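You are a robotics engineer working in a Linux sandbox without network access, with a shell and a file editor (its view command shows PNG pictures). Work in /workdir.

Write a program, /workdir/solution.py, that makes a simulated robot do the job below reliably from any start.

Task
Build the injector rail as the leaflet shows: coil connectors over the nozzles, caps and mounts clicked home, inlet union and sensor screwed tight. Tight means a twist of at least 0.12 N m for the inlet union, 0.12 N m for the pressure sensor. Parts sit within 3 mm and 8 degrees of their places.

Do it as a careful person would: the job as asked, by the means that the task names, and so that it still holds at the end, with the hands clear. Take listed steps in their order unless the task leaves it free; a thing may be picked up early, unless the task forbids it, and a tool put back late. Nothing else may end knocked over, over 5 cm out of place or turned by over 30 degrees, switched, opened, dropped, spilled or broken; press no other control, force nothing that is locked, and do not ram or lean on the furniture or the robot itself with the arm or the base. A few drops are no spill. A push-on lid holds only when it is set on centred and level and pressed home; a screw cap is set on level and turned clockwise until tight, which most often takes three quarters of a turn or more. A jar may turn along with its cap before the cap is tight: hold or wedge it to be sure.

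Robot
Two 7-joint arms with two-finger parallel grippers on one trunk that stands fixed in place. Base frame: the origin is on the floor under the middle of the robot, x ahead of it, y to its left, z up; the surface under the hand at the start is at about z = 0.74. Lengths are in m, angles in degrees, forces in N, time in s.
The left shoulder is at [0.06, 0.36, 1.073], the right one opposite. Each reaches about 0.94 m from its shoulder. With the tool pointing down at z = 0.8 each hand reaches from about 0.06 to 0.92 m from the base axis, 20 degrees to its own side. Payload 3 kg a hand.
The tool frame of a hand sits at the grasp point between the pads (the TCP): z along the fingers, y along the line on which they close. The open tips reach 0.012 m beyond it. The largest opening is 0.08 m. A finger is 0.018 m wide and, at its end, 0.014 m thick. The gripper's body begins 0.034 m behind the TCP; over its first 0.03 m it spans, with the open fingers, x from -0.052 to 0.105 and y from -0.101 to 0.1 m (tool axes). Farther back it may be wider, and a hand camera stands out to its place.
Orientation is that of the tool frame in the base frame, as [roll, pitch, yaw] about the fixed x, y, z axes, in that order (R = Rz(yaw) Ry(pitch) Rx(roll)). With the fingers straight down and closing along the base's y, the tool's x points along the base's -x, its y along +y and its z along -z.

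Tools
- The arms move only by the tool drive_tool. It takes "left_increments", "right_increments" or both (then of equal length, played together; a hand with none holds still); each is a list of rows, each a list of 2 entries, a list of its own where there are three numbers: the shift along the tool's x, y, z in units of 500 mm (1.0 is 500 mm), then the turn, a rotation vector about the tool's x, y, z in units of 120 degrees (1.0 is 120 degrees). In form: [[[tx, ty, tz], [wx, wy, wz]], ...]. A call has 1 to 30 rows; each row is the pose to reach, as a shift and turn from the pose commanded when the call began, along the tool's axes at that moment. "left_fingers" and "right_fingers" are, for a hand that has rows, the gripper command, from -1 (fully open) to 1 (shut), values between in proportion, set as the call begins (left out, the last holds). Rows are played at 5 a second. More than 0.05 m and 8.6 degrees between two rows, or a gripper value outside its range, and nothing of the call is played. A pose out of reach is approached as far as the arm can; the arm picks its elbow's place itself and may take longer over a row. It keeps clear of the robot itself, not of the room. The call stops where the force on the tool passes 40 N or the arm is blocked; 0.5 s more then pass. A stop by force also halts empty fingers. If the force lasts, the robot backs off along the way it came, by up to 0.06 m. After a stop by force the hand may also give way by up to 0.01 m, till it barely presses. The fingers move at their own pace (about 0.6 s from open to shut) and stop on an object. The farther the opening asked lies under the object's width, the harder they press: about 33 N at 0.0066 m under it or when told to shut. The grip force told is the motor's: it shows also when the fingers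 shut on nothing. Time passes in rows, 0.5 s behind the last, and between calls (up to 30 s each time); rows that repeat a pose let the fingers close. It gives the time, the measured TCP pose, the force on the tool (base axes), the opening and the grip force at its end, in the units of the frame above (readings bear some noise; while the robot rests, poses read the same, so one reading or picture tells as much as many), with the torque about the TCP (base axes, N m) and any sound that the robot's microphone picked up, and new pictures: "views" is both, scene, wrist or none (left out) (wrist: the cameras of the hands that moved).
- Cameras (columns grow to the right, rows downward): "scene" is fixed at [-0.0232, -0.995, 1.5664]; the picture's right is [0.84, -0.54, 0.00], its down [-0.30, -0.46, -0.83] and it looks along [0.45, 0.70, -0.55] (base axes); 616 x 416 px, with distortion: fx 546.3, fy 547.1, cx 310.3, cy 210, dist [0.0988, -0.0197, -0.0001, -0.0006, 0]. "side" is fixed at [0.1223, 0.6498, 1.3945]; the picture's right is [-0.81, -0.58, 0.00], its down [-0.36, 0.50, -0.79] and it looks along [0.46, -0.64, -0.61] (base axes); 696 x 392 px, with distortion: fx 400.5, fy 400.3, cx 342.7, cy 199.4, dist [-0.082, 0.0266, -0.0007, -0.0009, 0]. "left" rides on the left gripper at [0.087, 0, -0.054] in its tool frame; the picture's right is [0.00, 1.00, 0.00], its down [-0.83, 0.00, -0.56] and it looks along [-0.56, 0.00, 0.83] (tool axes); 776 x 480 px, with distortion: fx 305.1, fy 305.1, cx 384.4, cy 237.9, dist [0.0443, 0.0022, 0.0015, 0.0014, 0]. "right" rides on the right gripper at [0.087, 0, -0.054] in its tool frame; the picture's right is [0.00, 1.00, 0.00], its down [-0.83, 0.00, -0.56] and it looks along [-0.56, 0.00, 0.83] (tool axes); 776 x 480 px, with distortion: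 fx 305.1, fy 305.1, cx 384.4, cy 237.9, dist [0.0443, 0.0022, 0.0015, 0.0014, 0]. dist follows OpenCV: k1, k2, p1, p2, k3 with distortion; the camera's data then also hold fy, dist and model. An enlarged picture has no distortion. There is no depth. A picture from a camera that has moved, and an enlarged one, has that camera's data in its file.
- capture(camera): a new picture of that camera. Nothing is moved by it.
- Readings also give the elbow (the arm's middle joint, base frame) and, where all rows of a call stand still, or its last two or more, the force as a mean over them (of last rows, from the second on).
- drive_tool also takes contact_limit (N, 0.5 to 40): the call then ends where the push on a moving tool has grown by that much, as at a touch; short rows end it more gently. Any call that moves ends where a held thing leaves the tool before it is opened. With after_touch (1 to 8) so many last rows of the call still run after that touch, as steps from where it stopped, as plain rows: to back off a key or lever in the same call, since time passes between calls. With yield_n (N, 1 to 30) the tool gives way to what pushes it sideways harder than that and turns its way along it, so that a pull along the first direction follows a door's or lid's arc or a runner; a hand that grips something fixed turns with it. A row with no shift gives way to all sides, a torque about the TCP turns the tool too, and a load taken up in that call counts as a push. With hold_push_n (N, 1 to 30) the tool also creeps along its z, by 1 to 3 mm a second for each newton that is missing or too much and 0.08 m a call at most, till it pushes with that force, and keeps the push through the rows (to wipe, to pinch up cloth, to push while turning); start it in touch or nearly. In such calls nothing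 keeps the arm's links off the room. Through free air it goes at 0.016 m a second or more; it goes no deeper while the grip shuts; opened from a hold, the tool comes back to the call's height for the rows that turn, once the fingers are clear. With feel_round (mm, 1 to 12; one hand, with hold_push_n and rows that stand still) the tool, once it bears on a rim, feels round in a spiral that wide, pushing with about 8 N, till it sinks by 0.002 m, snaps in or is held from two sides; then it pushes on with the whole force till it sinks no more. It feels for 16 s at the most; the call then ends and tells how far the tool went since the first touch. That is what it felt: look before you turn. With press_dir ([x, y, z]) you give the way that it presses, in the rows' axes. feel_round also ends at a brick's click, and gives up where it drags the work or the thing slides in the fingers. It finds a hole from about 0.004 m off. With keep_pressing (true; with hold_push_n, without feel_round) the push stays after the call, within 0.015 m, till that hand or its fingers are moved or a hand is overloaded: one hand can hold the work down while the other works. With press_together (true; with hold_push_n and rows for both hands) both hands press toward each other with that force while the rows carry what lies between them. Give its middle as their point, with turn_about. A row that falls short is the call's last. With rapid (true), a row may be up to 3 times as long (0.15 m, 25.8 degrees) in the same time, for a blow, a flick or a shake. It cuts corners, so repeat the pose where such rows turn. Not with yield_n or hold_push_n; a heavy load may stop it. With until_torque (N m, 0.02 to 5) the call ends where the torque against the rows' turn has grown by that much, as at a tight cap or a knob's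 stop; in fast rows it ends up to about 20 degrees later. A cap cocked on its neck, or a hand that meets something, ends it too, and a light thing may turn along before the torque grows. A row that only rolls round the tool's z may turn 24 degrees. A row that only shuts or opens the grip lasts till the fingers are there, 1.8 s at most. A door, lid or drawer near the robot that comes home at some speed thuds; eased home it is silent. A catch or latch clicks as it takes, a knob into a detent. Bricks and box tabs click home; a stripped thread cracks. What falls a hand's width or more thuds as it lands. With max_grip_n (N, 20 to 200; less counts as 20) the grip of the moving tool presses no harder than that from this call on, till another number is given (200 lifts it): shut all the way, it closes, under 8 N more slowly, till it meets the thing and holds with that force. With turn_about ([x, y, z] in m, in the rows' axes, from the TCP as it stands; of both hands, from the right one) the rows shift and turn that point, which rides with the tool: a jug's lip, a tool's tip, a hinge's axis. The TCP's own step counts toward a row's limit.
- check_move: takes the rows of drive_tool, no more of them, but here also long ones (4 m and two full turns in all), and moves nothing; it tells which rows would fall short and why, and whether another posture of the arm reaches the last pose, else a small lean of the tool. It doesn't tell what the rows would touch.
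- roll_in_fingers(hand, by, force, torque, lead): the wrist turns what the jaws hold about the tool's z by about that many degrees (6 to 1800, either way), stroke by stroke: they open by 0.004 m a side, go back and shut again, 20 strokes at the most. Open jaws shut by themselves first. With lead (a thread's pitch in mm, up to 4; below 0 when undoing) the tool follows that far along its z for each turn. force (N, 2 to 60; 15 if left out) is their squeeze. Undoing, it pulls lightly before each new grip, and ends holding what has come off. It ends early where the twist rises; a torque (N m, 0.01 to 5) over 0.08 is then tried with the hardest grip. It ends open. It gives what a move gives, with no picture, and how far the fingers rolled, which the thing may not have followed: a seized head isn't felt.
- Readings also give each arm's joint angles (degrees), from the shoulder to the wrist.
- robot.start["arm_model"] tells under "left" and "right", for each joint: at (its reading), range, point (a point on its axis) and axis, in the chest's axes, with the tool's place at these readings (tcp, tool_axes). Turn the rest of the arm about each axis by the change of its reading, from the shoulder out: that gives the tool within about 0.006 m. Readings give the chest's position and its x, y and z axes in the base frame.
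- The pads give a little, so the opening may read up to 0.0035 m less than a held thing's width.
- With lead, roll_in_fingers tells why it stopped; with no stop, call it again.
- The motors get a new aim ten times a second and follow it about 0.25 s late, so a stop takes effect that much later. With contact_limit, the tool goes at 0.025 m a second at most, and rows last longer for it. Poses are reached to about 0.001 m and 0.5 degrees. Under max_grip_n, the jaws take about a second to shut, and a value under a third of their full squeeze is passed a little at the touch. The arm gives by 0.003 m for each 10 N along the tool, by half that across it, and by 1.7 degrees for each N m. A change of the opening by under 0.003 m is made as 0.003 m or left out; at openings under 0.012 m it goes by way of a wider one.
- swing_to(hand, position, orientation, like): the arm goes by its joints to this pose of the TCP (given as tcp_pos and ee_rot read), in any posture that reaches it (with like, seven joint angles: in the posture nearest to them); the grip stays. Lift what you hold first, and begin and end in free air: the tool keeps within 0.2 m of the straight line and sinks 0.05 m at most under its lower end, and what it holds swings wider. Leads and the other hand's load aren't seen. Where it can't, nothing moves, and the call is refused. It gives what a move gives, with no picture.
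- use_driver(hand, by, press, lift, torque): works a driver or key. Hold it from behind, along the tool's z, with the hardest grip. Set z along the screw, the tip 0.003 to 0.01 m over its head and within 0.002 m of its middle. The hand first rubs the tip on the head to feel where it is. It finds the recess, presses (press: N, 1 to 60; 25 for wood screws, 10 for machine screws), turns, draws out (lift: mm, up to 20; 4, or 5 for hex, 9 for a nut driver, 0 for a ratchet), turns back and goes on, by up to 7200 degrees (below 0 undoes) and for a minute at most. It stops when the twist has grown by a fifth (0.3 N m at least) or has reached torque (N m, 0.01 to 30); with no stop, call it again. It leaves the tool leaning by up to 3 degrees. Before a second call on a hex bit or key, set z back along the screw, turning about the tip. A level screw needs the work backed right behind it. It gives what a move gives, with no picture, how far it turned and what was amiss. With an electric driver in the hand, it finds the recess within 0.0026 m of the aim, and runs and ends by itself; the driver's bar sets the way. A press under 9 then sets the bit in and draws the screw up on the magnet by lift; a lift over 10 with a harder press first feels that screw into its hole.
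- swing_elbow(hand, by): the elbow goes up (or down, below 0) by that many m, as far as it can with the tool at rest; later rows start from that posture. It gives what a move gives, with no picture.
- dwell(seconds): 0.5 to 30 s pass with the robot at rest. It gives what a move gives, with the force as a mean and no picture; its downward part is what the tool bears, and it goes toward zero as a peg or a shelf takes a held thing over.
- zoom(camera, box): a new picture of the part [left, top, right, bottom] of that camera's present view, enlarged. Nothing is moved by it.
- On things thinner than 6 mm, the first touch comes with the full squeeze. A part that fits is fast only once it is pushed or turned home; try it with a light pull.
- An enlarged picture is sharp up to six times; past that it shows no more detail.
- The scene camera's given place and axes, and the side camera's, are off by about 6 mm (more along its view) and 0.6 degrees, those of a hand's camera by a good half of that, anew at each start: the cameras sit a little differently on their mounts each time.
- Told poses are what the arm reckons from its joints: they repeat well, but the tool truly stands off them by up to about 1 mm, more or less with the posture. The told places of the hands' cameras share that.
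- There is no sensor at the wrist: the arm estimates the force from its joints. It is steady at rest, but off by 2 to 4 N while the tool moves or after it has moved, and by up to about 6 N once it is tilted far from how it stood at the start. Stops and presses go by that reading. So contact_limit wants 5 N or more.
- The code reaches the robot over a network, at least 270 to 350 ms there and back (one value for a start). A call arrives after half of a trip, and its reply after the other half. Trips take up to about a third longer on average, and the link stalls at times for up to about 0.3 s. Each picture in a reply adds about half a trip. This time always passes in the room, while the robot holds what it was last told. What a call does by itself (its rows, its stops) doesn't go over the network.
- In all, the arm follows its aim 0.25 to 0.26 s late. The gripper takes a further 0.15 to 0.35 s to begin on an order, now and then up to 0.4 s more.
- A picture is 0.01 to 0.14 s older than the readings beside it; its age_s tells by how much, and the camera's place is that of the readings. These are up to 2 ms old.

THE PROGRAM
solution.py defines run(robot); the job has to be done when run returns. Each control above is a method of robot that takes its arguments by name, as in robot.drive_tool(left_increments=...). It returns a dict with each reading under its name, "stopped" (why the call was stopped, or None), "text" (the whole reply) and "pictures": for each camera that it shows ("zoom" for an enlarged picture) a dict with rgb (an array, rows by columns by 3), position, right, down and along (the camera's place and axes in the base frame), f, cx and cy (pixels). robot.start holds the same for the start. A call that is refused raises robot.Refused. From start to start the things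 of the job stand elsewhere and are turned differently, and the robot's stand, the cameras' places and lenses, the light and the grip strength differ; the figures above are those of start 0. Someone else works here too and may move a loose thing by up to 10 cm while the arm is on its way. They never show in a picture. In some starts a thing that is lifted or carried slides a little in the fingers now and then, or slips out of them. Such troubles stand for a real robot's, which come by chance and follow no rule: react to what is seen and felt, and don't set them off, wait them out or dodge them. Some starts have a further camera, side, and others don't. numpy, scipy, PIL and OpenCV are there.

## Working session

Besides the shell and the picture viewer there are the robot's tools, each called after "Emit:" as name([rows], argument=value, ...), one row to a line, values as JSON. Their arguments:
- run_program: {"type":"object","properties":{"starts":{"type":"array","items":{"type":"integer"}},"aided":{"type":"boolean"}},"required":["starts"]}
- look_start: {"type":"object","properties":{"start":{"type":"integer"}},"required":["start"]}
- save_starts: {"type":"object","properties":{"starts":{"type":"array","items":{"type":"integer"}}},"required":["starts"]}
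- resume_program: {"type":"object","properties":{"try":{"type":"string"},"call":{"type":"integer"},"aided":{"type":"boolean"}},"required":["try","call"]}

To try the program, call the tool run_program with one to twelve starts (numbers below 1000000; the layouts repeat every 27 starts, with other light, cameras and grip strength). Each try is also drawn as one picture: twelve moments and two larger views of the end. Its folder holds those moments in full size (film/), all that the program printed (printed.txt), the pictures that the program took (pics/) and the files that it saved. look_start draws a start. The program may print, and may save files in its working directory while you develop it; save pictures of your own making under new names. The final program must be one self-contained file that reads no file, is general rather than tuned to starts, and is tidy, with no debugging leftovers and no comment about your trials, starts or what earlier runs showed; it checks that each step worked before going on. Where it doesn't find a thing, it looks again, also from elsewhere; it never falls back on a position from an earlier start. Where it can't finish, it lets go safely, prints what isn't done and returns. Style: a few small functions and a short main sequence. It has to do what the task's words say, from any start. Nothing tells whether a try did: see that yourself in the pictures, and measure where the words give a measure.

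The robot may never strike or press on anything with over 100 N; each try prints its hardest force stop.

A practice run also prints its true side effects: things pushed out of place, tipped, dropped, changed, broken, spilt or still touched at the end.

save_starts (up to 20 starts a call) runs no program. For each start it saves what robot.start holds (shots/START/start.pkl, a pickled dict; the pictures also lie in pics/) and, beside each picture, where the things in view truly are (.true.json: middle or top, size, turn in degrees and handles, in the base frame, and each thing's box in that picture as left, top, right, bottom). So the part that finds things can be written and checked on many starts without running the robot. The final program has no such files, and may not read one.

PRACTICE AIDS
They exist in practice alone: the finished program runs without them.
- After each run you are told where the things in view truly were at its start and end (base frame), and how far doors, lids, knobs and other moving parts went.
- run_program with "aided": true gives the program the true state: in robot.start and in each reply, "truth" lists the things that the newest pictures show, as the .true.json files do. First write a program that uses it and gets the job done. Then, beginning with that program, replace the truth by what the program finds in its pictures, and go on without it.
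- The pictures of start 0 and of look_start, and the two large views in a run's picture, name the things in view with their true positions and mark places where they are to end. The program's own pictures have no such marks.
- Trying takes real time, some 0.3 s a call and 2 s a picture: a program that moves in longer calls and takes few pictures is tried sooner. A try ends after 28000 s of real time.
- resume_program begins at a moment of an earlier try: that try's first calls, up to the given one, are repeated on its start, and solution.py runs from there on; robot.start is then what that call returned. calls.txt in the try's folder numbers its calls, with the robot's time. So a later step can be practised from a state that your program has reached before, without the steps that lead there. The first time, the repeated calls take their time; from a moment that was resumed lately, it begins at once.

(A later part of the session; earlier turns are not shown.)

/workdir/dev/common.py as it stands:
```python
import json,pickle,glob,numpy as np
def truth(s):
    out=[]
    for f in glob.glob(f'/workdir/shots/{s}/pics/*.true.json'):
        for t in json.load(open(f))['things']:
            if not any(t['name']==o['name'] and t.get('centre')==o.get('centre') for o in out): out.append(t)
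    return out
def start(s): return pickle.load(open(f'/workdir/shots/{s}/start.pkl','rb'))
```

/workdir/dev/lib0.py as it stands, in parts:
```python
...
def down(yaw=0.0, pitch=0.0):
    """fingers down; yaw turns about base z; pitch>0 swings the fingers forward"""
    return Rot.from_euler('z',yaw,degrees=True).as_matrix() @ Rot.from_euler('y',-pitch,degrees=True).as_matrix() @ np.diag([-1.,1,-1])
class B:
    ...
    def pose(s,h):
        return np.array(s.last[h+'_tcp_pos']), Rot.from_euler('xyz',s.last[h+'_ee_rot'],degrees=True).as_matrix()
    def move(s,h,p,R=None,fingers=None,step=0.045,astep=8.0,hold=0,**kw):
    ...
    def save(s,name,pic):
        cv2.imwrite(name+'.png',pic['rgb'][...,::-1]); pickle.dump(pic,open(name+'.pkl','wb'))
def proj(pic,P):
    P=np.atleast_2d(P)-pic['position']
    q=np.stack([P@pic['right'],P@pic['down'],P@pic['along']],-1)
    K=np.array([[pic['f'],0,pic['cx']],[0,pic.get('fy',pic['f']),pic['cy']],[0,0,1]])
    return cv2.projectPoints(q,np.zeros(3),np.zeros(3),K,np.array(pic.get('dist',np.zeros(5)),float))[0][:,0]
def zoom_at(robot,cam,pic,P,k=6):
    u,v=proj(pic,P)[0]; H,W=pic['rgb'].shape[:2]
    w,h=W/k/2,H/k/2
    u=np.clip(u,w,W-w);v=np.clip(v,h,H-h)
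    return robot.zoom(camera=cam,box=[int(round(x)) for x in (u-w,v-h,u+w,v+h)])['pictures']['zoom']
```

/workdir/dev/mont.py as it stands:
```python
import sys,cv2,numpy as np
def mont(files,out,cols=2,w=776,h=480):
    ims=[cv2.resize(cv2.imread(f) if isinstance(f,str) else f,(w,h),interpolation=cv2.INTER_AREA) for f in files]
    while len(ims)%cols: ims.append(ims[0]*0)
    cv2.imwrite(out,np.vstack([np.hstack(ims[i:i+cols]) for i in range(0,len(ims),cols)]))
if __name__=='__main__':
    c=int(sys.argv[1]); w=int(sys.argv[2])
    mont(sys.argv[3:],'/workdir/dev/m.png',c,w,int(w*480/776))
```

View /workdir/dev/m.png

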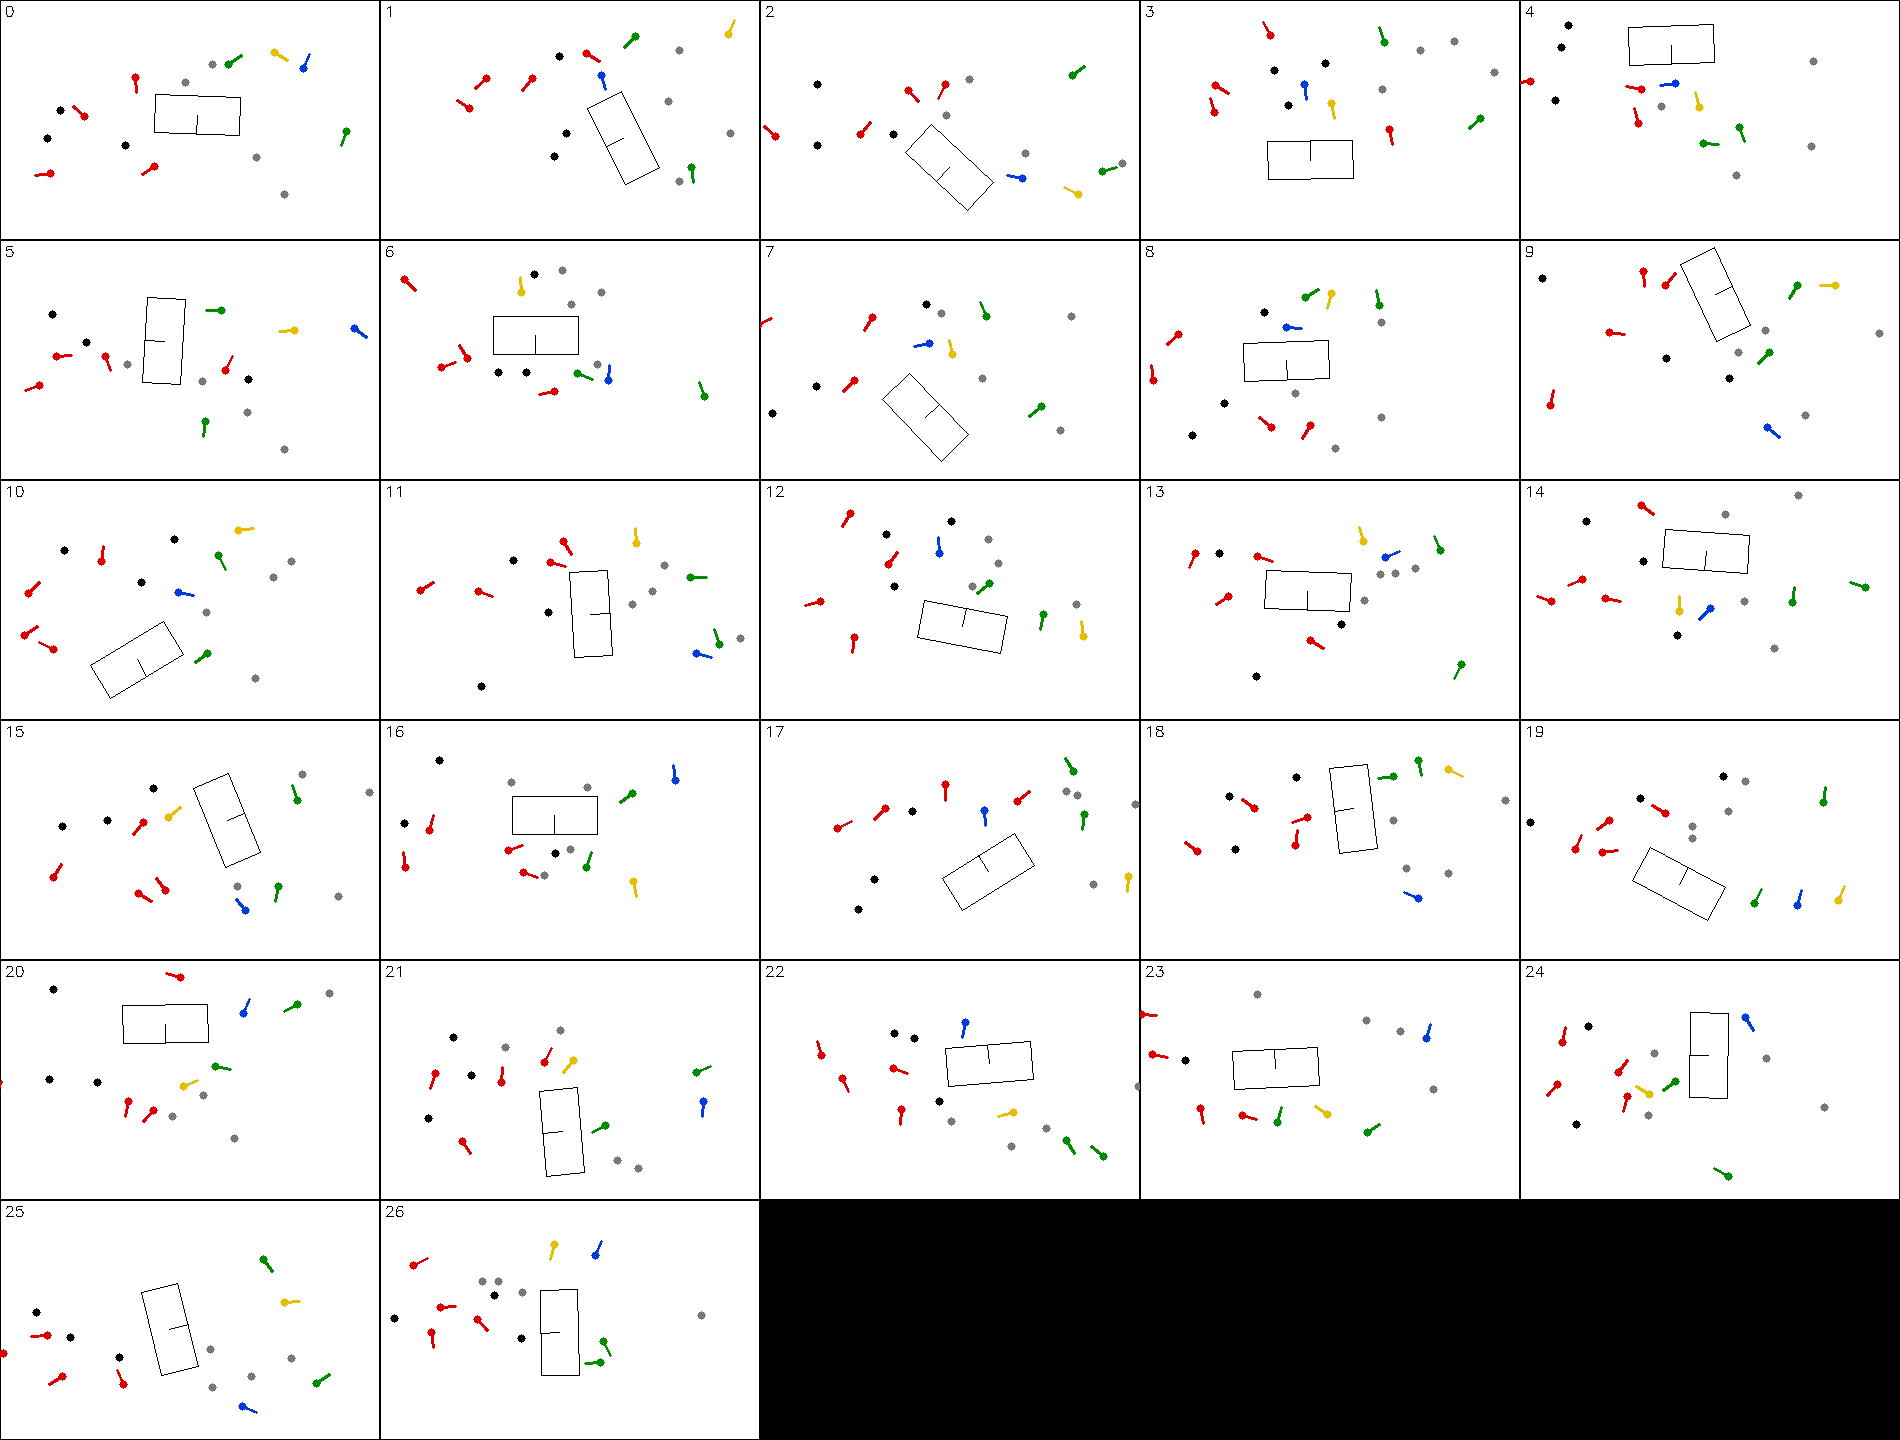

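```bash
cd /workdir; cat >> dev/lib0.py <<'E'
def st(b,h,tag=''):
    o=b.last
    print(tag,h[0],'t',o['clock'],o[h+'_tcp_pos'],o[h+'_ee_rot'],'F',o[h+'_contact_force'],'M',o[h+'_moment'],'op',o[h+'_opening'],o[h+'_finger_force'],'stop',o['stopped'],extra(o))
def extra(o):
    return [l for l in o['text'].split('\n') if not l.startswith(('left_','right_','chest','clock','left joints','right joints'))]
E
cat dev/lib0.py > solution.py; cat >> solution.py <<'E'
def run(robot):
    b=B(robot); t0=time.time()
    T=np.array([0.5,0.3,0.9])
    b.move('left',T,down(0,0)); st(b,'left','go')
    b.last=robot.dwell(seconds=1); st(b,'left','dwell')
    for i in range(4):
        b.move('left',T,down(0,0)); st(b,'left','corr')
    for d in [.0003,.0003,.0003,-.0003,-.0003,-.0003,-.0003]:
        b.last=robot.drive_tool(left_increments=[[[d/.5,0,0],[0,0,0]]]); st(b,'left',str(d))
    for i in range(3):
        b.last=robot.drive_tool(left_increments=[[[0,0,.005/.5],[0,0,0]]]); st(b,'left','down')
    for i in range(2):
        b.last=robot.drive_tool(left_increments=[[[0,0,-.005/.5],[0,0,0]]]); st(b,'left','up')
    print(robot.check_move(left_increments=[[[-1,0,0],[0,0,0]]]))
    print(robot.check_move(left_increments=[[[-.1,0,0],[0,0,0]],[[-.1,0,0],[0,0,-1.2]]]))
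    print(robot.check_move(left_increments=[[[-.1,0,0],[0,0,0]]]))
    # V pose
    C=np.array([0.5,0,0.98])
    RL,RR=down(-90,45),down(90,45)
    b.move('left',C-RL[:,2]*.15,RL); st(b,'left'); print(b.last['left_joint angles'])
    o=b.move('right',C,RR,fingers=.5,views='both'); st(b,'right');print(b.last['right_joint angles'])
    for c in ('scene','side'):
        b.save('v_'+c,zoom_at(robot,c,robot.start['pictures'][c],C+[0,0,.05],3))
    for d in [.08,.05,.04,.03,.025,.022]:
        o=b.move('left',C-RL[:,2]*d,RL,fingers=.3,contact_limit=8,views='wrist'); st(b,'left','d%.3f'%d); st(b,'right')
        print((C-b.pose('left')[0])@RL)
    b.save('h_left',o['pictures']['left'])
    b.save('h_right',robot.capture(camera='right')['pictures']['right'])
    for c in ('scene','side'):
        b.save('w_'+c,zoom_at(robot,c,robot.start['pictures'][c],C+[0,0,.05],4))
    b.move('left',C-RL[:,2]*.2,RL)
    b.move('left',[.5,.2,1.0],down(-90,56),fingers=-1)
    b.move('right',[.5,-.05,0.9],down(90,0),fingers=-1)
    b.save('s0',robot.zoom(camera='left',box=[130,80,646,400])['pictures']['zoom']); pickle.dump(b.pose('right'),open('s0_pose.pkl','wb'))
    b.move('right',[.5,-.05,0.9],down(0,0))
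    b.save('s1',robot.zoom(camera='left',box=[130,80,646,400])['pictures']['zoom']); pickle.dump(b.pose('right'),open('s1_pose.pkl','wb'))
    print(time.time()-t0)
E
```

```text
(no output)
```

Emit:
run_program(starts=[4], aided=true)

```text
start 4: the program ran to its end; ended at 54 s after 40 calls; force stops 0; side effects: none; picture: runs/005_start4/film.png
truly, at the start (base frame, m): rail body middle [0.793, 0.102, 0.771], turned -88.0 degrees; plunger middle [0.451, -0.07, 0.757], turned -76.0 degrees; injector coil middle [0.677, 0.179, 0.754], turned 171.0 degrees; plunger middle [0.525, -0.267, 0.757], turned -79.0 degrees; injector coil middle [0.697, 0.473, 0.754], turned -178.0 degrees; plunger middle [0.749, -0.272, 0.757], turned 125.0 degrees; injector coil middle [0.604, 0.56, 0.754], turned -19.0 degrees; plunger middle [0.632, 0.128, 0.757], turned -93.0 degrees; injector coil middle [0.586, 0.189, 0.754], turned 104.0 degrees; rubber mount middle [0.577, -0.078, 0.75], turned -70.0 degrees; rubber mount middle [0.535, 0.018, 0.75], turned -7.0 degrees; inlet union middle [0.63, 0.027, 0.749], turned 106.0 degrees; pressure sensor middle [0.692, 0.091, 0.751], turned -174.0 degrees; coil cap middle [0.786, 0.39, 0.748], turned -154.0 degrees; coil cap middle [0.647, 0.407, 0.748], turned 68.0 degrees; coil cap middle [0.845, 0.372, 0.748], turned 90.0 degrees
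truly, at the end (base frame, m): rail body middle [0.793, 0.102, 0.771], turned -88.0 degrees; plunger middle [0.451, -0.07, 0.757], turned -76.0 degrees; injector coil middle [0.677, 0.179, 0.754], turned 171.0 degrees; plunger middle [0.525, -0.267, 0.757], turned -79.0 degrees; injector coil middle [0.697, 0.473, 0.754], turned -178.0 degrees; plunger middle [0.749, -0.272, 0.757], turned 125.0 degrees; injector coil middle [0.604, 0.56, 0.754], turned -19.0 degrees; plunger middle [0.632, 0.128, 0.757], turned -93.0 degrees; injector coil middle [0.586, 0.189, 0.754], turned 104.0 degrees; rubber mount middle [0.577, -0.078, 0.75], turned -70.0 degrees; rubber mount middle [0.535, 0.018, 0.75], turned -7.0 degrees; inlet union middle [0.63, 0.027, 0.749], turned 106.0 degrees; pressure sensor middle [0.692, 0.091, 0.751], turned -174.0 degrees; coil cap middle [0.786, 0.39, 0.748], turned -154.0 degrees; coil cap middle [0.647, 0.407, 0.748], turned 68.0 degrees; coil cap middle [0.845, 0.372, 0.748], turned 90.0 degrees
, 'tilt': 0, 'foot_top_z': [0.74, 0.756]}, {'name': 'coil cap', 'centre': [0.647, 0.407, 0.748], 'size': [0.022, 0.022, 0.016], 'yaw': 68.0, 'tilt': 0, 'foot_top_z': [0.74, 0.756]}, {'name': 'coil cap', 'centre': [0.845, 0.372, 0.748], 'size': [0.022, 0.022, 0.016], 'yaw': 90.0, 'tilt': 0, 'foot_top_z': [0.74, 0.756]}], 'pictures': {}}
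 l t 25.1 [0.5002, 0.1054, 1.0867] [179.7, 45.0, 89.6] F [0.3, 0.9, -2.3] M [-0.43, 0.04, -0.15] op 0.0801 0.1 stop None []
[26.5, -12.5, -6.7, 137.1, 54.7, 52.3, -104.5]
 r t 28.6 [0.499, 0.0001, 0.9804] [-179.9, 45.1, -89.7] F [1.5, -1.1, -1.1] M [0.24, 0.17, -0.09] op 0.0195 0.1 stop None []
[12.0, 5.7, 22.1, 132.3, 70.5, 36.5, -114.1]
d0.080 l t 33.6 [0.4998, 0.0568, 1.0365] [179.8, 45.0, 89.9] F [-1.0, -0.3, -1.1] M [-0.35, -0.11, 0.04] op 0.0281 0.0 stop None []
 r t 33.6 [0.4992, -0.0002, 0.9806] [179.9, 45.1, -89.9] F [1.3, -0.7, -0.9] M [0.11, 0.27, -0.14] op 0.0195 0.1 stop None []
[-0.00021213  0.0002      0.0801152 ]
d0.050 l t 35.9 [0.4995, 0.0351, 1.0157] [-179.5, 45.1, 90.4] F [-0.3, -0.5, -1.4] M [-0.29, -0.03, 0.11] op 0.0281 0.1 stop None []
 r t 35.9 [0.4992, -0.0003, 0.9806] [179.9, 45.1, -89.9] F [1.0, -0.6, -1.2] M [0.09, 0.35, -0.06] op 0.0195 0.0 stop None []
[0.00042426 0.0005     0.05006316]
d0.040 l t 37.4 [0.5001, 0.0282, 1.0075] [179.8, 45.0, 89.9] F [-0.7, 0.4, 0.4] M [-0.26, -0.07, 0.11] op 0.0281 0.0 stop None []
 r t 37.4 [0.4991, -0.0002, 0.9806] [179.9, 45.1, -89.9] F [0.7, -0.4, -1.2] M [0.07, 0.33, -0.13] op 0.0195 0.1 stop None []
[-4.94974747e-04 -1.00000000e-04  3.93858477e-02]
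d0.030 l t 38.8 [0.4994, 0.0216, 1.0016] [179.8, 45.0, 89.9] F [-0.4, 1.9, -1.5] M [-0.43, 0.08, -0.09] op 0.0281 0.1 stop None []
 r t 38.8 [0.4992, -0.0002, 0.9805] [179.9, 45.1, -89.9] F [1.0, -0.2, -1.4] M [0.06, 0.31, -0.06] op 0.0195 0.1 stop None []
[4.59999554e-17 6.00000000e-04 3.05470129e-02]
d0.025 l t 40.1 [0.5006, 0.0171, 0.9974] [179.8, 45.0, 89.9] F [-1.5, 0.6, -1.3] M [-0.54, -0.01, 0.13] op 0.0281 0.1 stop None []
 r t 40.1 [0.4992, -0.0002, 0.9806] [179.9, 45.1, -89.9] F [0.9, -0.2, -1.3] M [0.05, 0.3, -0.06] op 0.0195 0.0 stop None []
[ 0.00021213 -0.0006      0.02439518]
d0.022 l t 41.3 [0.5006, 0.0159, 0.9958] [-179.5, 45.1, 89.9] F [-1.2, 1.5, -0.3] M [-0.37, -0.01, 0.14] op 0.0281 0.1 stop None []
 r t 41.3 [0.4993, -0.0002, 0.9805] [179.9, 45.1, -90.0] F [1.0, -0.2, -1.4] M [0.06, 0.32, -0.05] op 0.0195 0.0 stop None []
[-7.07106781e-05 -6.00000000e-04  2.24152850e-02]
42.632465839385986
```

```bash
cd /workdir; cd $(ls -d runs/* | tail -1); pwd; cut -c1-420 printed.txt; python3 ../../dev/mont.py 2 776 v_scene.png w_scene.png h_left.png h_right.png s0.png s1.png
```

```text
/workdir/runs/005_start4
go l t 1.6 [0.4999, 0.3, 0.9003] [-180.0, -0.1, 180.0] F [-0.7, 1.0, 0.5] M [-0.19, -0.06, -0.02] op 0.0801 0.0 stop None []
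dwell l t 3.5 [0.4997, 0.3, 0.9] [-180.0, 0.0, 180.0] F [-0.8, 0.5, 0.6] M [-0.15, 0.0, -0.02] op 0.0801 0.0 stop None []
corr l t 4.5 [0.4997, 0.3, 0.9] [-180.0, 0.0, 180.0] F [-0.8, 0.4, 0.7] M [-0.15, -0.01, -0.01] op 0.0801 0.0 stop None []
corr l t 5.5 [0.5004, 0.3002, 0.9] [-180.0, 0.0, 180.0] F [-1.4, 0.8, 0.0] M [-0.19, -0.11, 0.04] op 0.0801 0.1 stop None []
corr l t 6.6 [0.5004, 0.3001, 0.9001] [-180.0, 0.0, 180.0] F [-1.1, 0.8, 0.1] M [-0.19, -0.09, 0.05] op 0.0801 0.1 stop None []
corr l t 7.6 [0.4994, 0.2998, 0.9001] [-180.0, 0.0, 180.0] F [-1.3, 0.1, 0.5] M [-0.08, -0.17, 0.13] op 0.0801 0.1 stop None []
0.0003 l t 8.7 [0.4994, 0.2999, 0.9001] [-180.0, 0.0, 180.0] F [-1.4, 0.2, 0.5] M [-0.09, -0.18, 0.13] op 0.0801 0.1 stop None []
0.0003 l t 9.7 [0.4994, 0.2998, 0.9001] [-180.0, 0.0, 180.0] F [-1.4, 0.1, 0.5] M [-0.08, -0.18, 0.13] op 0.0801 0.1 stop None []
0.0003 l t 10.8 [0.4985, 0.2996, 0.9001] [-180.0, 0.0, 180.0] F [-0.5, 0.8, 0.1] M [-0.1, -0.07, 0.16] op 0.0801 0.1 stop None []
-0.0003 l t 11.8 [0.4988, 0.2998, 0.8999] [-180.0, 0.0, 180.0] F [-0.7, 0.8, 0.1] M [-0.15, -0.12, 0.16] op 0.0801 0.1 stop None []
-0.0003 l t 12.9 [0.4988, 0.2998, 0.8999] [-180.0, 0.0, 180.0] F [-0.7, 0.8, 0.1] M [-0.15, -0.11, 0.16] op 0.0801 0.0 stop None []
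-0.0003 l t 13.9 [0.4998, 0.2999, 0.8998] [-180.0, 0.0, 180.0] F [-1.3, 1.0, -0.3] M [-0.25, -0.19, 0.11] op 0.0801 0.1 stop None []
-0.0003 l t 15.2 [0.4997, 0.2998, 0.8999] [-180.0, 0.0, 180.0] F [-1.3, 1.0, -0.2] M [-0.25, -0.2, 0.11] op 0.0801 0.1 stop None []
down l t 16.3 [0.4997, 0.2999, 0.8951] [-180.0, 0.0, 180.0] F [-1.1, 0.0, 1.3] M [-0.13, -0.27, 0.22] op 0.0801 0.1 stop None []
down l t 17.3 [0.4999, 0.3001, 0.8904] [-180.0, 0.0, 180.0] F [-0.5, -0.5, 0.6] M [-0.05, 0.01, 0.32] op 0.0801 0.1 stop None []
down l t 18.4 [0.5, 0.2999, 0.885] [-180.0, 0.0, 180.0] F [-1.0, -0.3, 1.2] M [-0.09, -0.12, 0.09] op 0.0801 0.1 stop None []
up l t 19.4 [0.5002, 0.3, 0.8907] [-180.0, 0.0, 180.0] F [-0.7, 0.3, -0.2] M [-0.31, 0.01, -0.09] op 0.0801 0.1 stop None []
up l t 20.4 [0.4999, 0.3, 0.895] [-180.0, 0.0, 180.0] F [-1.0, 0.6, -0.6] M [-0.36, -0.07, -0.21] op 0.0801 0.2 stop None []
{'stopped': None, 'text': 'left hand would fall short: row 1 (row 1: the arm is stretched; short by 0.136 m and 0.0 degrees; no clear posture reaches the last pose from here)', 'left hand would fall short': 'row 1 (row 1: the arm is stretched; short by 0.136 m and 0.0 degrees; no clear posture reaches the last pose from here)', 'truth': [{'name': 'rail body', 'centre': [0.793, 0.102, 0.771], 'size': [0.224, 0.101, 0.
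{'stopped': None, 'text': 'every row is in reach', 'every row is in reach': '', 'truth': [{'name': 'rail body', 'centre': [0.793, 0.102, 0.771], 'size': [0.224, 0.101, 0.063], 'yaw': -88.0, 'tilt': 0, 'foot_top_z': [0.74, 0.803]}, {'name': 'plunger', 'centre': [0.451, -0.07, 0.757], 'size': [0.01, 0.01, 0.034], 'yaw': -76.0, 'tilt': 0, 'foot_top_z': [0.74, 0.774]}, {'name': 'injector coil', 'centre': [0.677, 0.179, 0
{'stopped': None, 'text': 'every row is in reach', 'every row is in reach': '', 'truth': [{'name': 'rail body', 'centre': [0.793, 0.102, 0.771], 'size': [0.224, 0.101, 0.063], 'yaw': -88.0, 'tilt': 0, 'foot_top_z': [0.74, 0.803]}, {'name': 'plunger', 'centre': [0.451, -0.07, 0.757], 'size': [0.01, 0.01, 0.034], 'yaw': -76.0, 'tilt': 0, 'foot_top_z': [0.74, 0.774]}, {'name': 'injector coil', 'centre': [0.677, 0.179, 0
 l t 25.1 [0.5002, 0.1054, 1.0867] [179.7, 45.0, 89.6] F [0.3, 0.9, -2.3] M [-0.43, 0.04, -0.15] op 0.0801 0.1 stop None []
[26.5, -12.5, -6.7, 137.1, 54.7, 52.3, -104.5]
 r t 28.6 [0.499, 0.0001, 0.9804] [-179.9, 45.1, -89.7] F [1.5, -1.1, -1.1] M [0.24, 0.17, -0.09] op 0.0195 0.1 stop None []
[12.0, 5.7, 22.1, 132.3, 70.5, 36.5, -114.1]
d0.080 l t 33.6 [0.4998, 0.0568, 1.0365] [179.8, 45.0, 89.9] F [-1.0, -0.3, -1.1] M [-0.35, -0.11, 0.04] op 0.0281 0.0 stop None []
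 r t 33.6 [0.4992, -0.0002, 0.9806] [179.9, 45.1, -89.9] F [1.3, -0.7, -0.9] M [0.11, 0.27, -0.14] op 0.0195 0.1 stop None []
[-0.00021213  0.0002      0.0801152 ]
d0.050 l t 35.9 [0.4995, 0.0351, 1.0157] [-179.5, 45.1, 90.4] F [-0.3, -0.5, -1.4] M [-0.29, -0.03, 0.11] op 0.0281 0.1 stop None []
 r t 35.9 [0.4992, -0.0003, 0.9806] [179.9, 45.1, -89.9] F [1.0, -0.6, -1.2] M [0.09, 0.35, -0.06] op 0.0195 0.0 stop None []
[0.00042426 0.0005     0.05006316]
d0.040 l t 37.4 [0.5001, 0.0282, 1.0075] [179.8, 45.0, 89.9] F [-0.7, 0.4, 0.4] M [-0.26, -0.07, 0.11] op 0.0281 0.0 stop None []
 r t 37.4 [0.4991, -0.0002, 0.9806] [179.9, 45.1, -89.9] F [0.7, -0.4, -1.2] M [0.07, 0.33, -0.13] op 0.0195 0.1 stop None []
[-4.94974747e-04 -1.00000000e-04  3.93858477e-02]
d0.030 l t 38.8 [0.4994, 0.0216, 1.0016] [179.8, 45.0, 89.9] F [-0.4, 1.9, -1.5] M [-0.43, 0.08, -0.09] op 0.0281 0.1 stop None []
 r t 38.8 [0.4992, -0.0002, 0.9805] [179.9, 45.1, -89.9] F [1.0, -0.2, -1.4] M [0.06, 0.31, -0.06] op 0.0195 0.1 stop None []
[4.59999554e-17 6.00000000e-04 3.05470129e-02]
d0.025 l t 40.1 [0.5006, 0.0171, 0.9974] [179.8, 45.0, 89.9] F [-1.5, 0.6, -1.3] M [-0.54, -0.01, 0.13] op 0.0281 0.1 stop None []
 r t 40.1 [0.4992, -0.0002, 0.9806] [179.9, 45.1, -89.9] F [0.9, -0.2, -1.3] M [0.05, 0.3, -0.06] op 0.0195 0.0 stop None []
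[ 0.00021213 -0.0006      0.02439518]
d0.022 l t 41.3 [0.5006, 0.0159, 0.9958] [-179.5, 45.1, 89.9] F [-1.2, 1.5, -0.3] M [-0.37, -0.01, 0.14] op 0.0281 0.1 stop None []
 r t 41.3 [0.4993, -0.0002, 0.9805] [179.9, 45.1, -90.0] F [1.0, -0.2, -1.4] M [0.06, 0.32, -0.05] op 0.0195 0.0 stop None []
[-7.07106781e-05 -6.00000000e-04  2.24152850e-02]
42.632465839385986
```

View /workdir/dev/m.png

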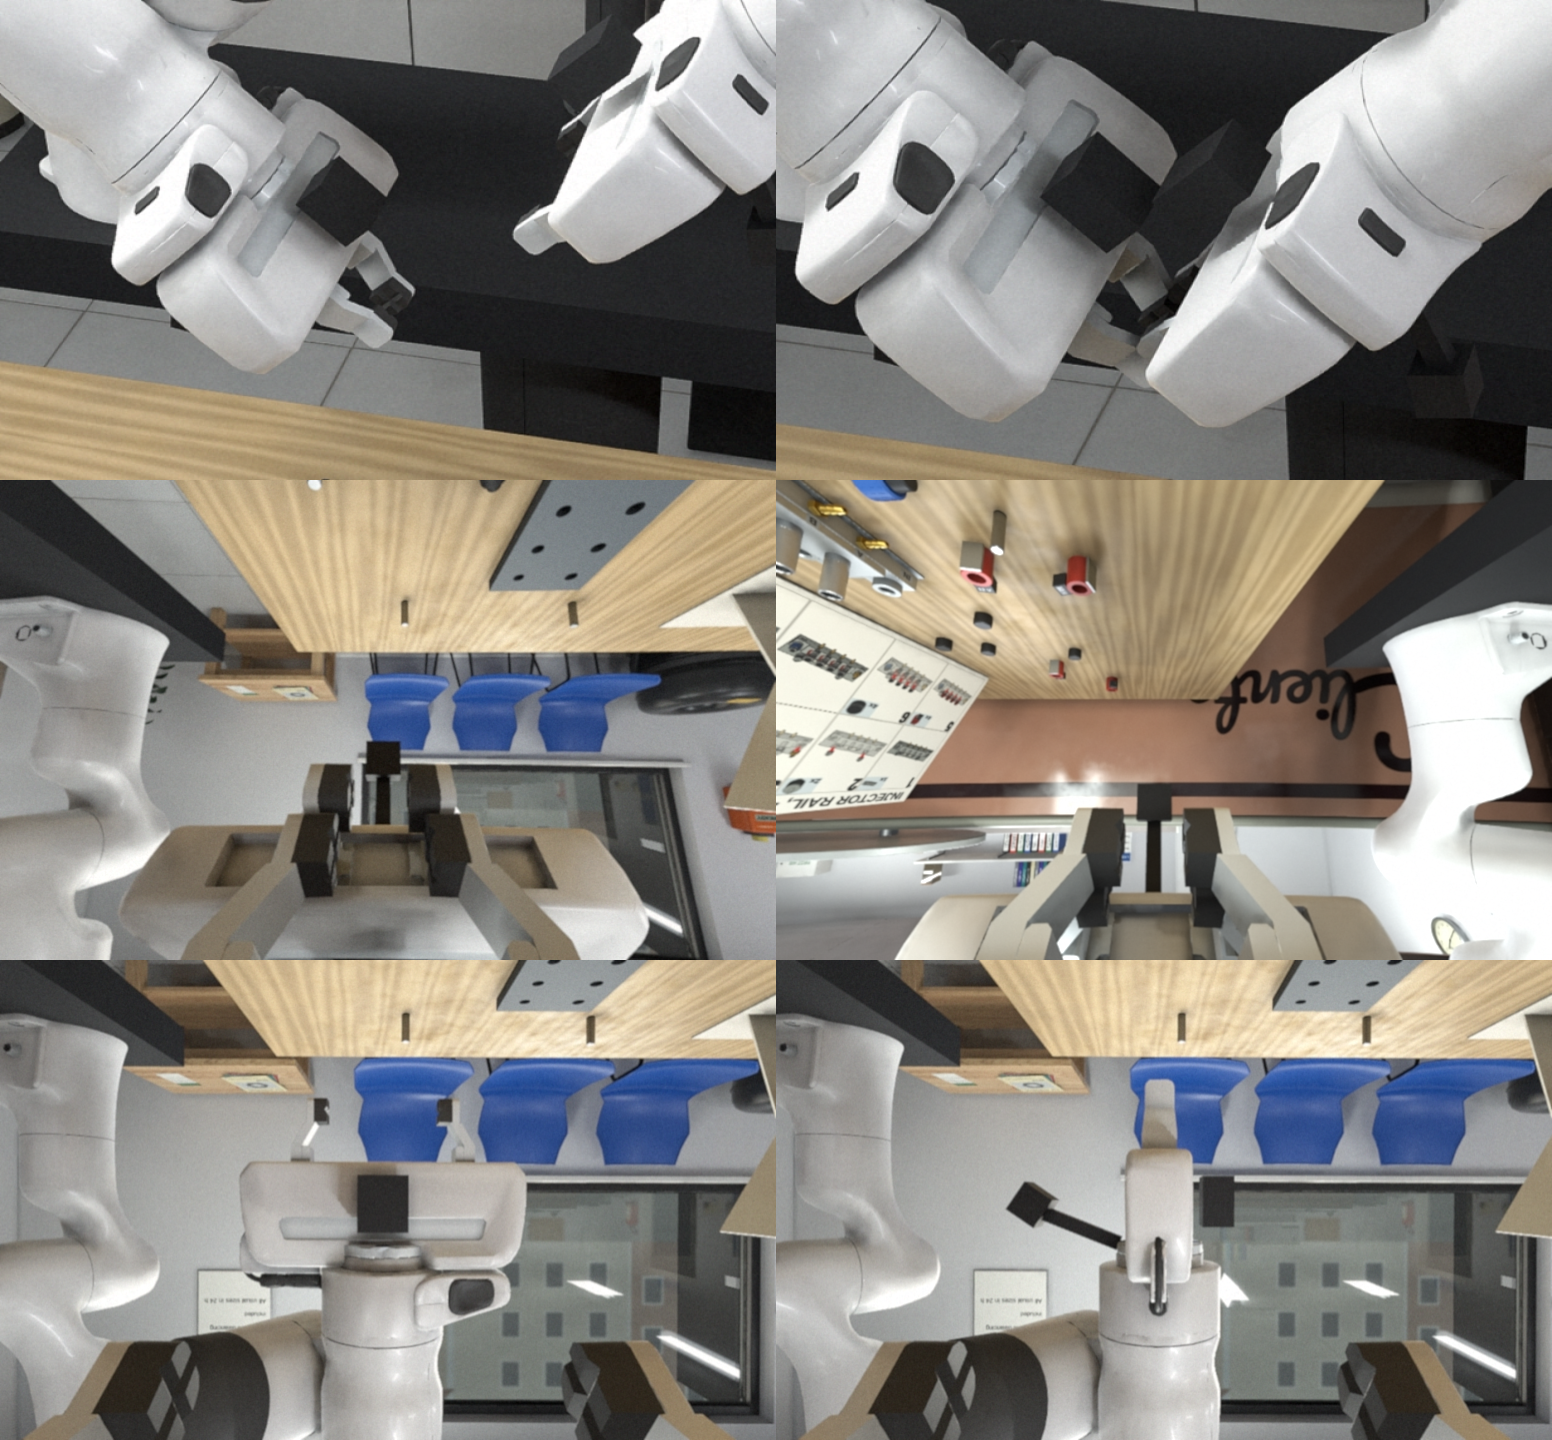

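```bash
cd /workdir; python3 - <<'E'
import sys; sys.path.insert(0,'dev')
from lib0 import *
out=[]
for n,ax in(('s0',1),('s1',0)):
    pic=pickle.load(open(f'runs/005_start4/{n}.pkl','rb')); p,R=pickle.load(open(f'runs/005_start4/{n}_pose.pkl','rb'))
    S=2.4;im=cv2.resize(pic['rgb'][...,::-1],None,fx=S,fy=S,interpolation=cv2.INTER_CUBIC)
    for a in np.arange(-120,121,10):
        for z in np.arange(-130,21,10):
            u=(proj(pic,p+R[:,ax]*a/1000+R[:,2]*z/1000)[0]+.5)*S
            cv2.circle(im,tuple(int(x) for x in u),3 if a%50==0 and z%50==0 else 1,(0,0,255) if a*z else (0,255,0),-1)
    out.append(im[int(90*S):int(400*S),int(200*S):int(570*S)])
cv2.imwrite('dev/m.png',np.hstack(out))
from common import *
out=[]
for s,c in [(0,'left'),(3,'right'),(7,'right'),(12,'right')]:
    im=start(s)['pictures'][c]['rgb']
    L=np.log(cv2.GaussianBlur(im.astype(np.float32),(0,0),.8)+8)
    a=L[...,0]-L[...,1]; b=L[...,1]-L[...,2]; l=L.mean(-1)
    ma,mb=np.median(a[:250,150:600]),np.median(b[:250,150:600]); print(ma,mb,np.median(im[:250,150:600].reshape(-1,3),0))
    v=np.dstack([128+(b-mb)*-500,128+0*a+(b-mb)*250-(a-ma)*250,128+(a-ma)*500]).clip(0,255).astype(np.uint8)
    out.append(np.hstack([im[:340,:,::-1],v[:340]]))
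cv2.imwrite('dev/m1.png',np.vstack(out))
E
```

```text
0.19529271 0.28512502 [163. 133.  98.]
0.18100882 0.30238676 [172. 141. 101.]
0.106339216 0.23133111 [162. 143. 111.]
0.11008358 0.22354817 [191. 171. 136.]
```

View /workdir/dev/m.png

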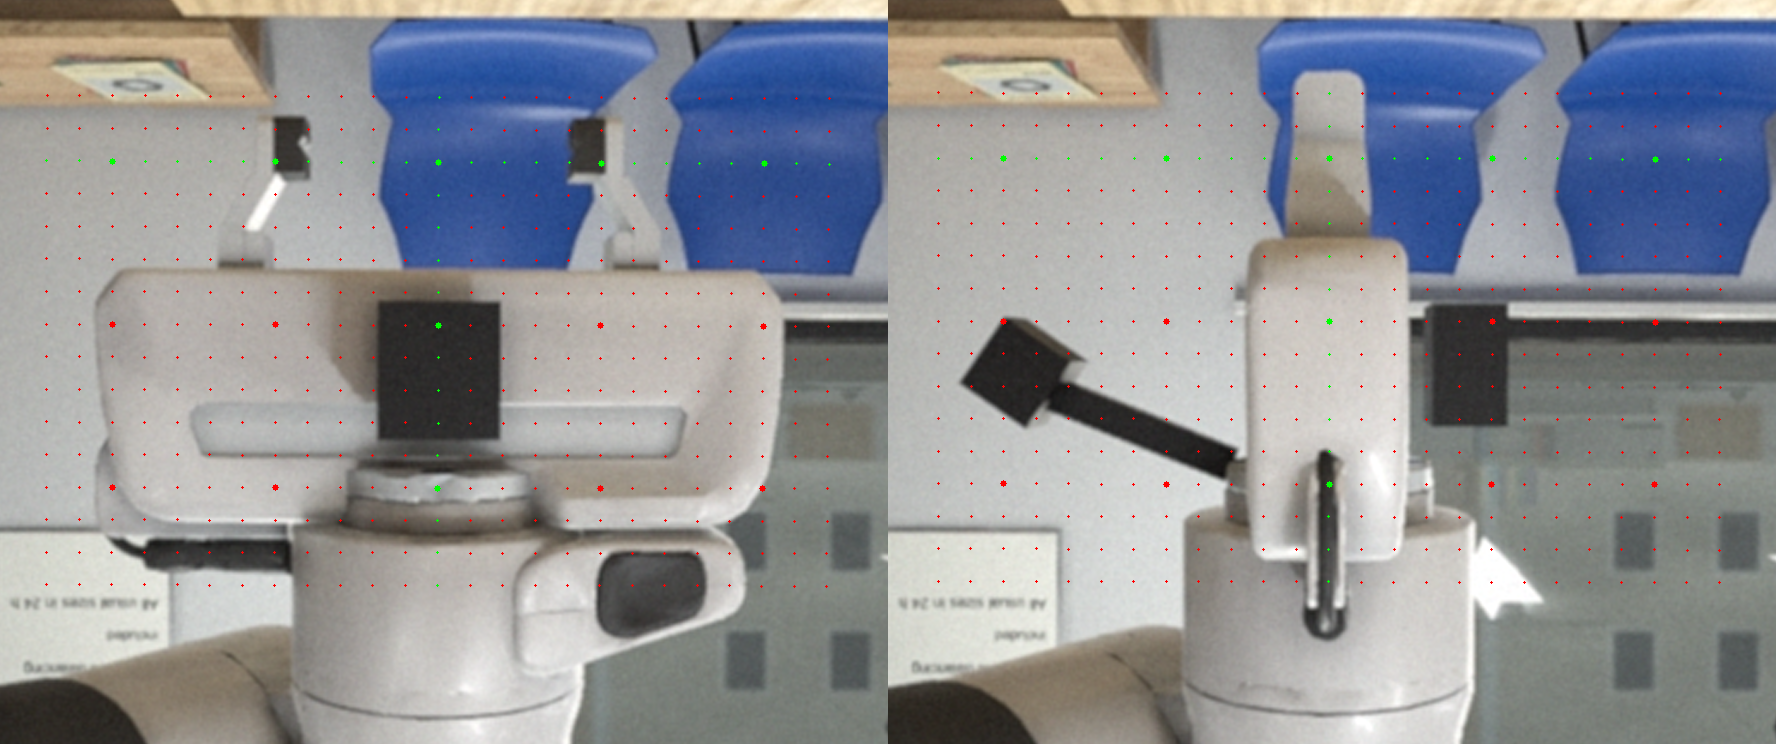

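View /workdir/dev/m1.png

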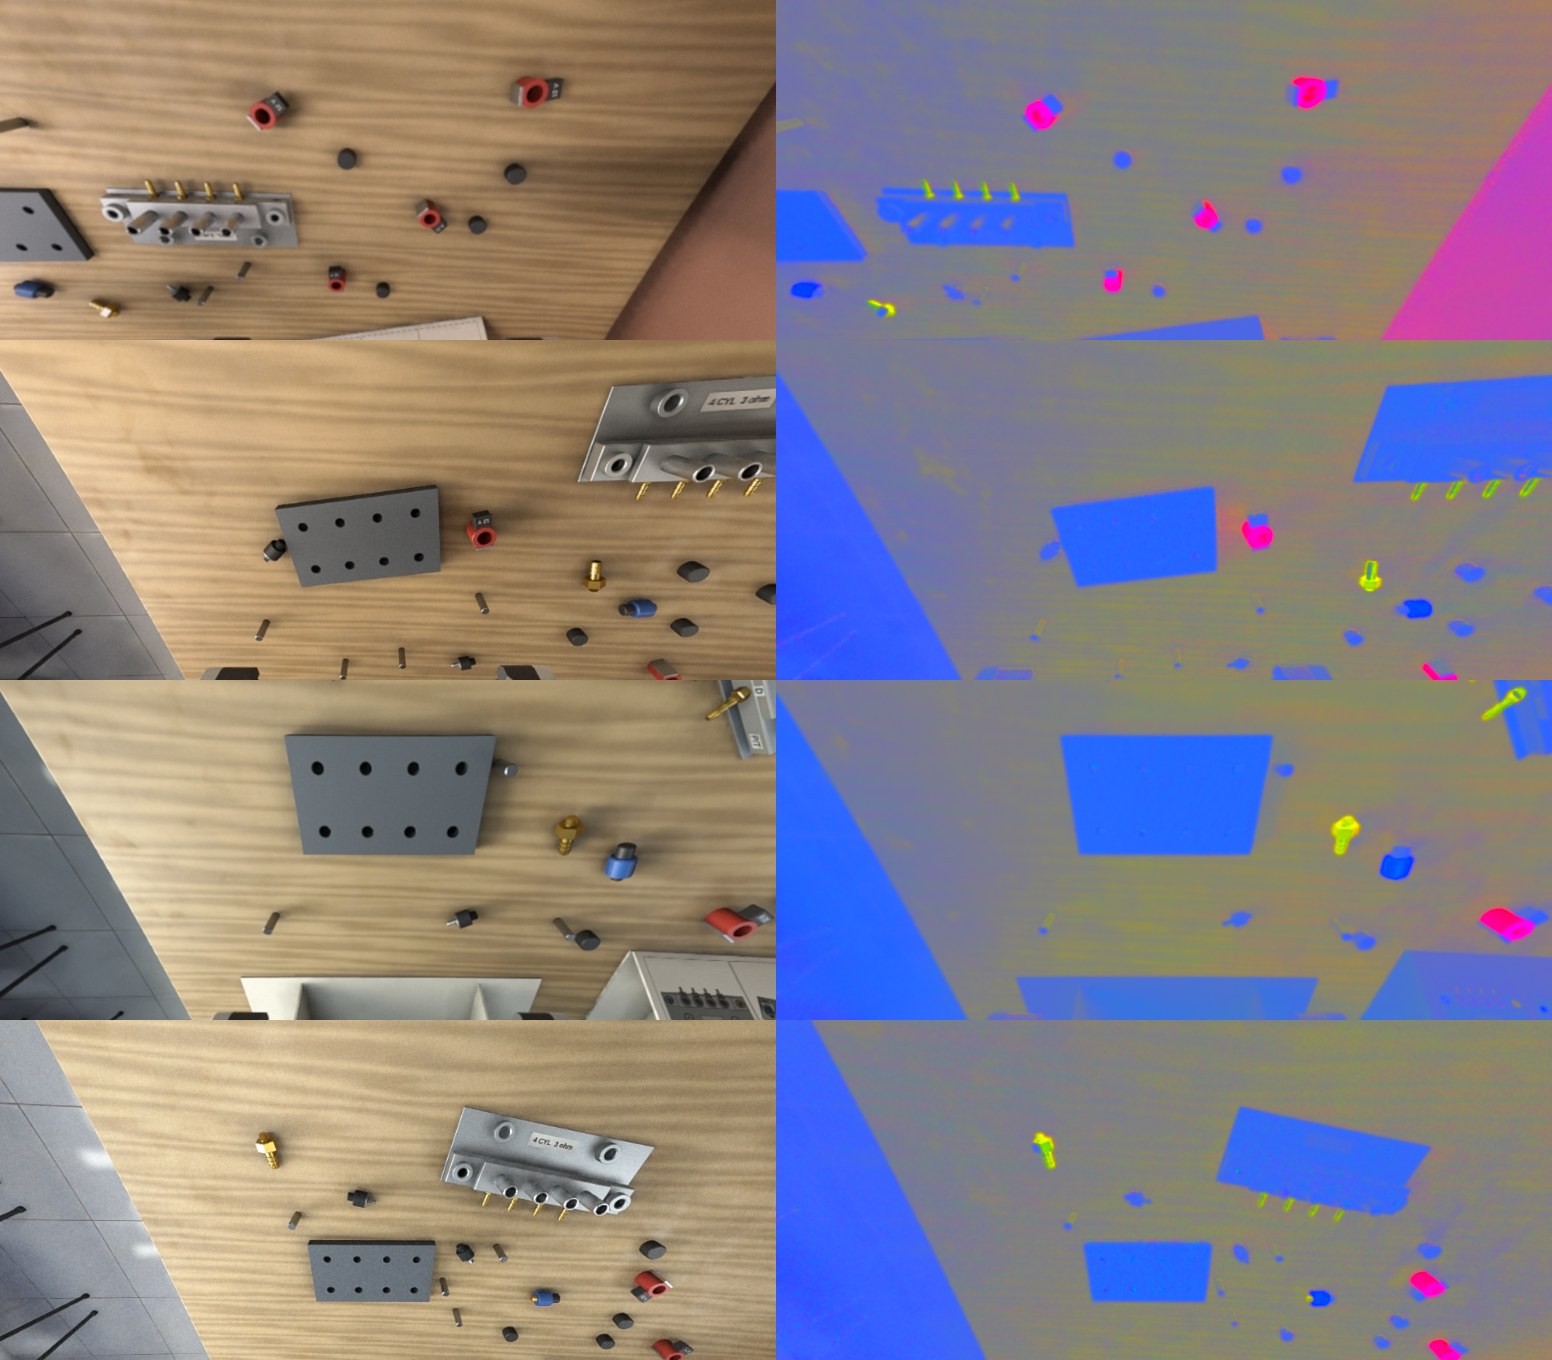

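```bash
cd /workdir; df -h . | tail -1; cat >> dev/lib0.py <<'E'
def zoom_on(robot,cam,pic,P,pad=6):
    u=proj(pic,P); lo,hi=u.min(0)-pad,u.max(0)+pad
    c=(lo+hi)/2; k=min(6,776/(hi-lo)[0],480/(hi-lo)[1]); k=max(k,1); hw=np.array([388,240])/k
    c=np.clip(c,hw,[776,480]-hw)
    return robot.zoom(camera=cam,box=[int(round(x)) for x in (*(c-hw),*(c+hw))])['pictures']['zoom']
def cube(c,r): return np.array(c)+np.array([[x,y,z] for x in(-1,1) for y in(-1,1) for z in(-1,1)])*r
def camnow(b,h):
    p,R=b.pose(h); pic=dict(b.r.start['pictures'][h])
    pic.update(position=p+R@[.087,0,-.054],right=R[:,1],down=R@[-.8283,0,-.5604],along=R@[-.5604,0,.8283]); return pic
def goyaw(b,h,p,yaw,pitch=0,**kw):
    Y=b.__dict__.setdefault('yaw',{'left':0,'right':0})
    if abs(yaw-Y[h])>170: b.move(h,(b.pose(h)[0]+p)/2,down((yaw+Y[h])/2))
    Y[h]=yaw
    return b.move(h,p,down(yaw,pitch),**kw)
E
cat dev/lib0.py > solution.py; cat >> solution.py <<'E'
def run(robot):
    b=B(robot); T=robot.start['truth']; D=[]
    def keep(tag,h,pic,**k):
        pic=dict(pic); pic['rgb']=cv2.imencode('.png',pic['rgb'])[1]
        D.append(dict(tag=tag,hand=h,pic=pic,pose=b.pose(h),opening=b.last[h+'_opening'],**k))
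    rail=T[0]; a=np.radians(rail['yaw']); Rr=Rot.from_euler('z',a).as_matrix()
    for h,s in(('right',-1),('left',1)):
        b.move(h,[.4,.42*s,1.0],down(0))
    for h,s in(('right',-1),('left',1)):
        b.move(h,[.4,.33*s,.86],down(0,-30),hold=3)
        for f,g in((0.75,.005),(0,.02),(-1,.04)):
            o=b.move(h,[.4,.33*s,.86],down(0,-30),fingers=f,hold=6); p,R=b.pose(h)
            for y in(-1,1):
                keep('finger',h,zoom_on(robot,h,camnow(b,h),p+cube([0,y*(g+.007),.003],.009)@R.T))
            keep('fingers',h,robot.capture(camera=h)['pictures'][h])
        for yaw,pitch in((0,0),(0,-30),(-70*s,5),(70*s,-10),(-150*s,5)):
            R=down(yaw,pitch); c=np.array(rail['centre'])
            goyaw(b,h,c-R@[.012,0,.11],yaw,pitch,hold=3); b.last=robot.dwell(seconds=.5)
            keep('rail',h,zoom_on(robot,h,camnow(b,h),c+cube([0,0,0],[.112,.05,.03])@Rr.T,0),thing=rail)
            for x in(-.06,.06):
                keep('rail',h,zoom_on(robot,h,camnow(b,h),c+cube([x,0,0],[.05,.045,.028])@Rr.T,0),thing=rail)
        for name in (['plunger','rubber mount','inlet union','pressure sensor'] if s<0 else ['injector coil','coil cap']):
            t=min((t for t in T if t['name']==name),key=lambda t:np.hypot(t['centre'][0]-.55,t['centre'][1]-.3*s))
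            c=np.array(t['centre'])
            for yaw,pitch in((-150*s,10),(-90*s,-15),(-40*s,10),(0,-10),(70*s,10)):
                R=down(yaw,pitch)
                goyaw(b,h,c-R@[0,0,.095],yaw,pitch,hold=3); b.last=robot.dwell(seconds=.5)
                keep(name,h,zoom_on(robot,h,camnow(b,h),cube(c,.017),0),thing=t)
        goyaw(b,h,np.array([.4,.42*s,1.0]),0)
    pickle.dump((T,D),open('data.pkl','wb'))
E
```

```text
/dev/vda        252G  1.6G   80G   2% /
```

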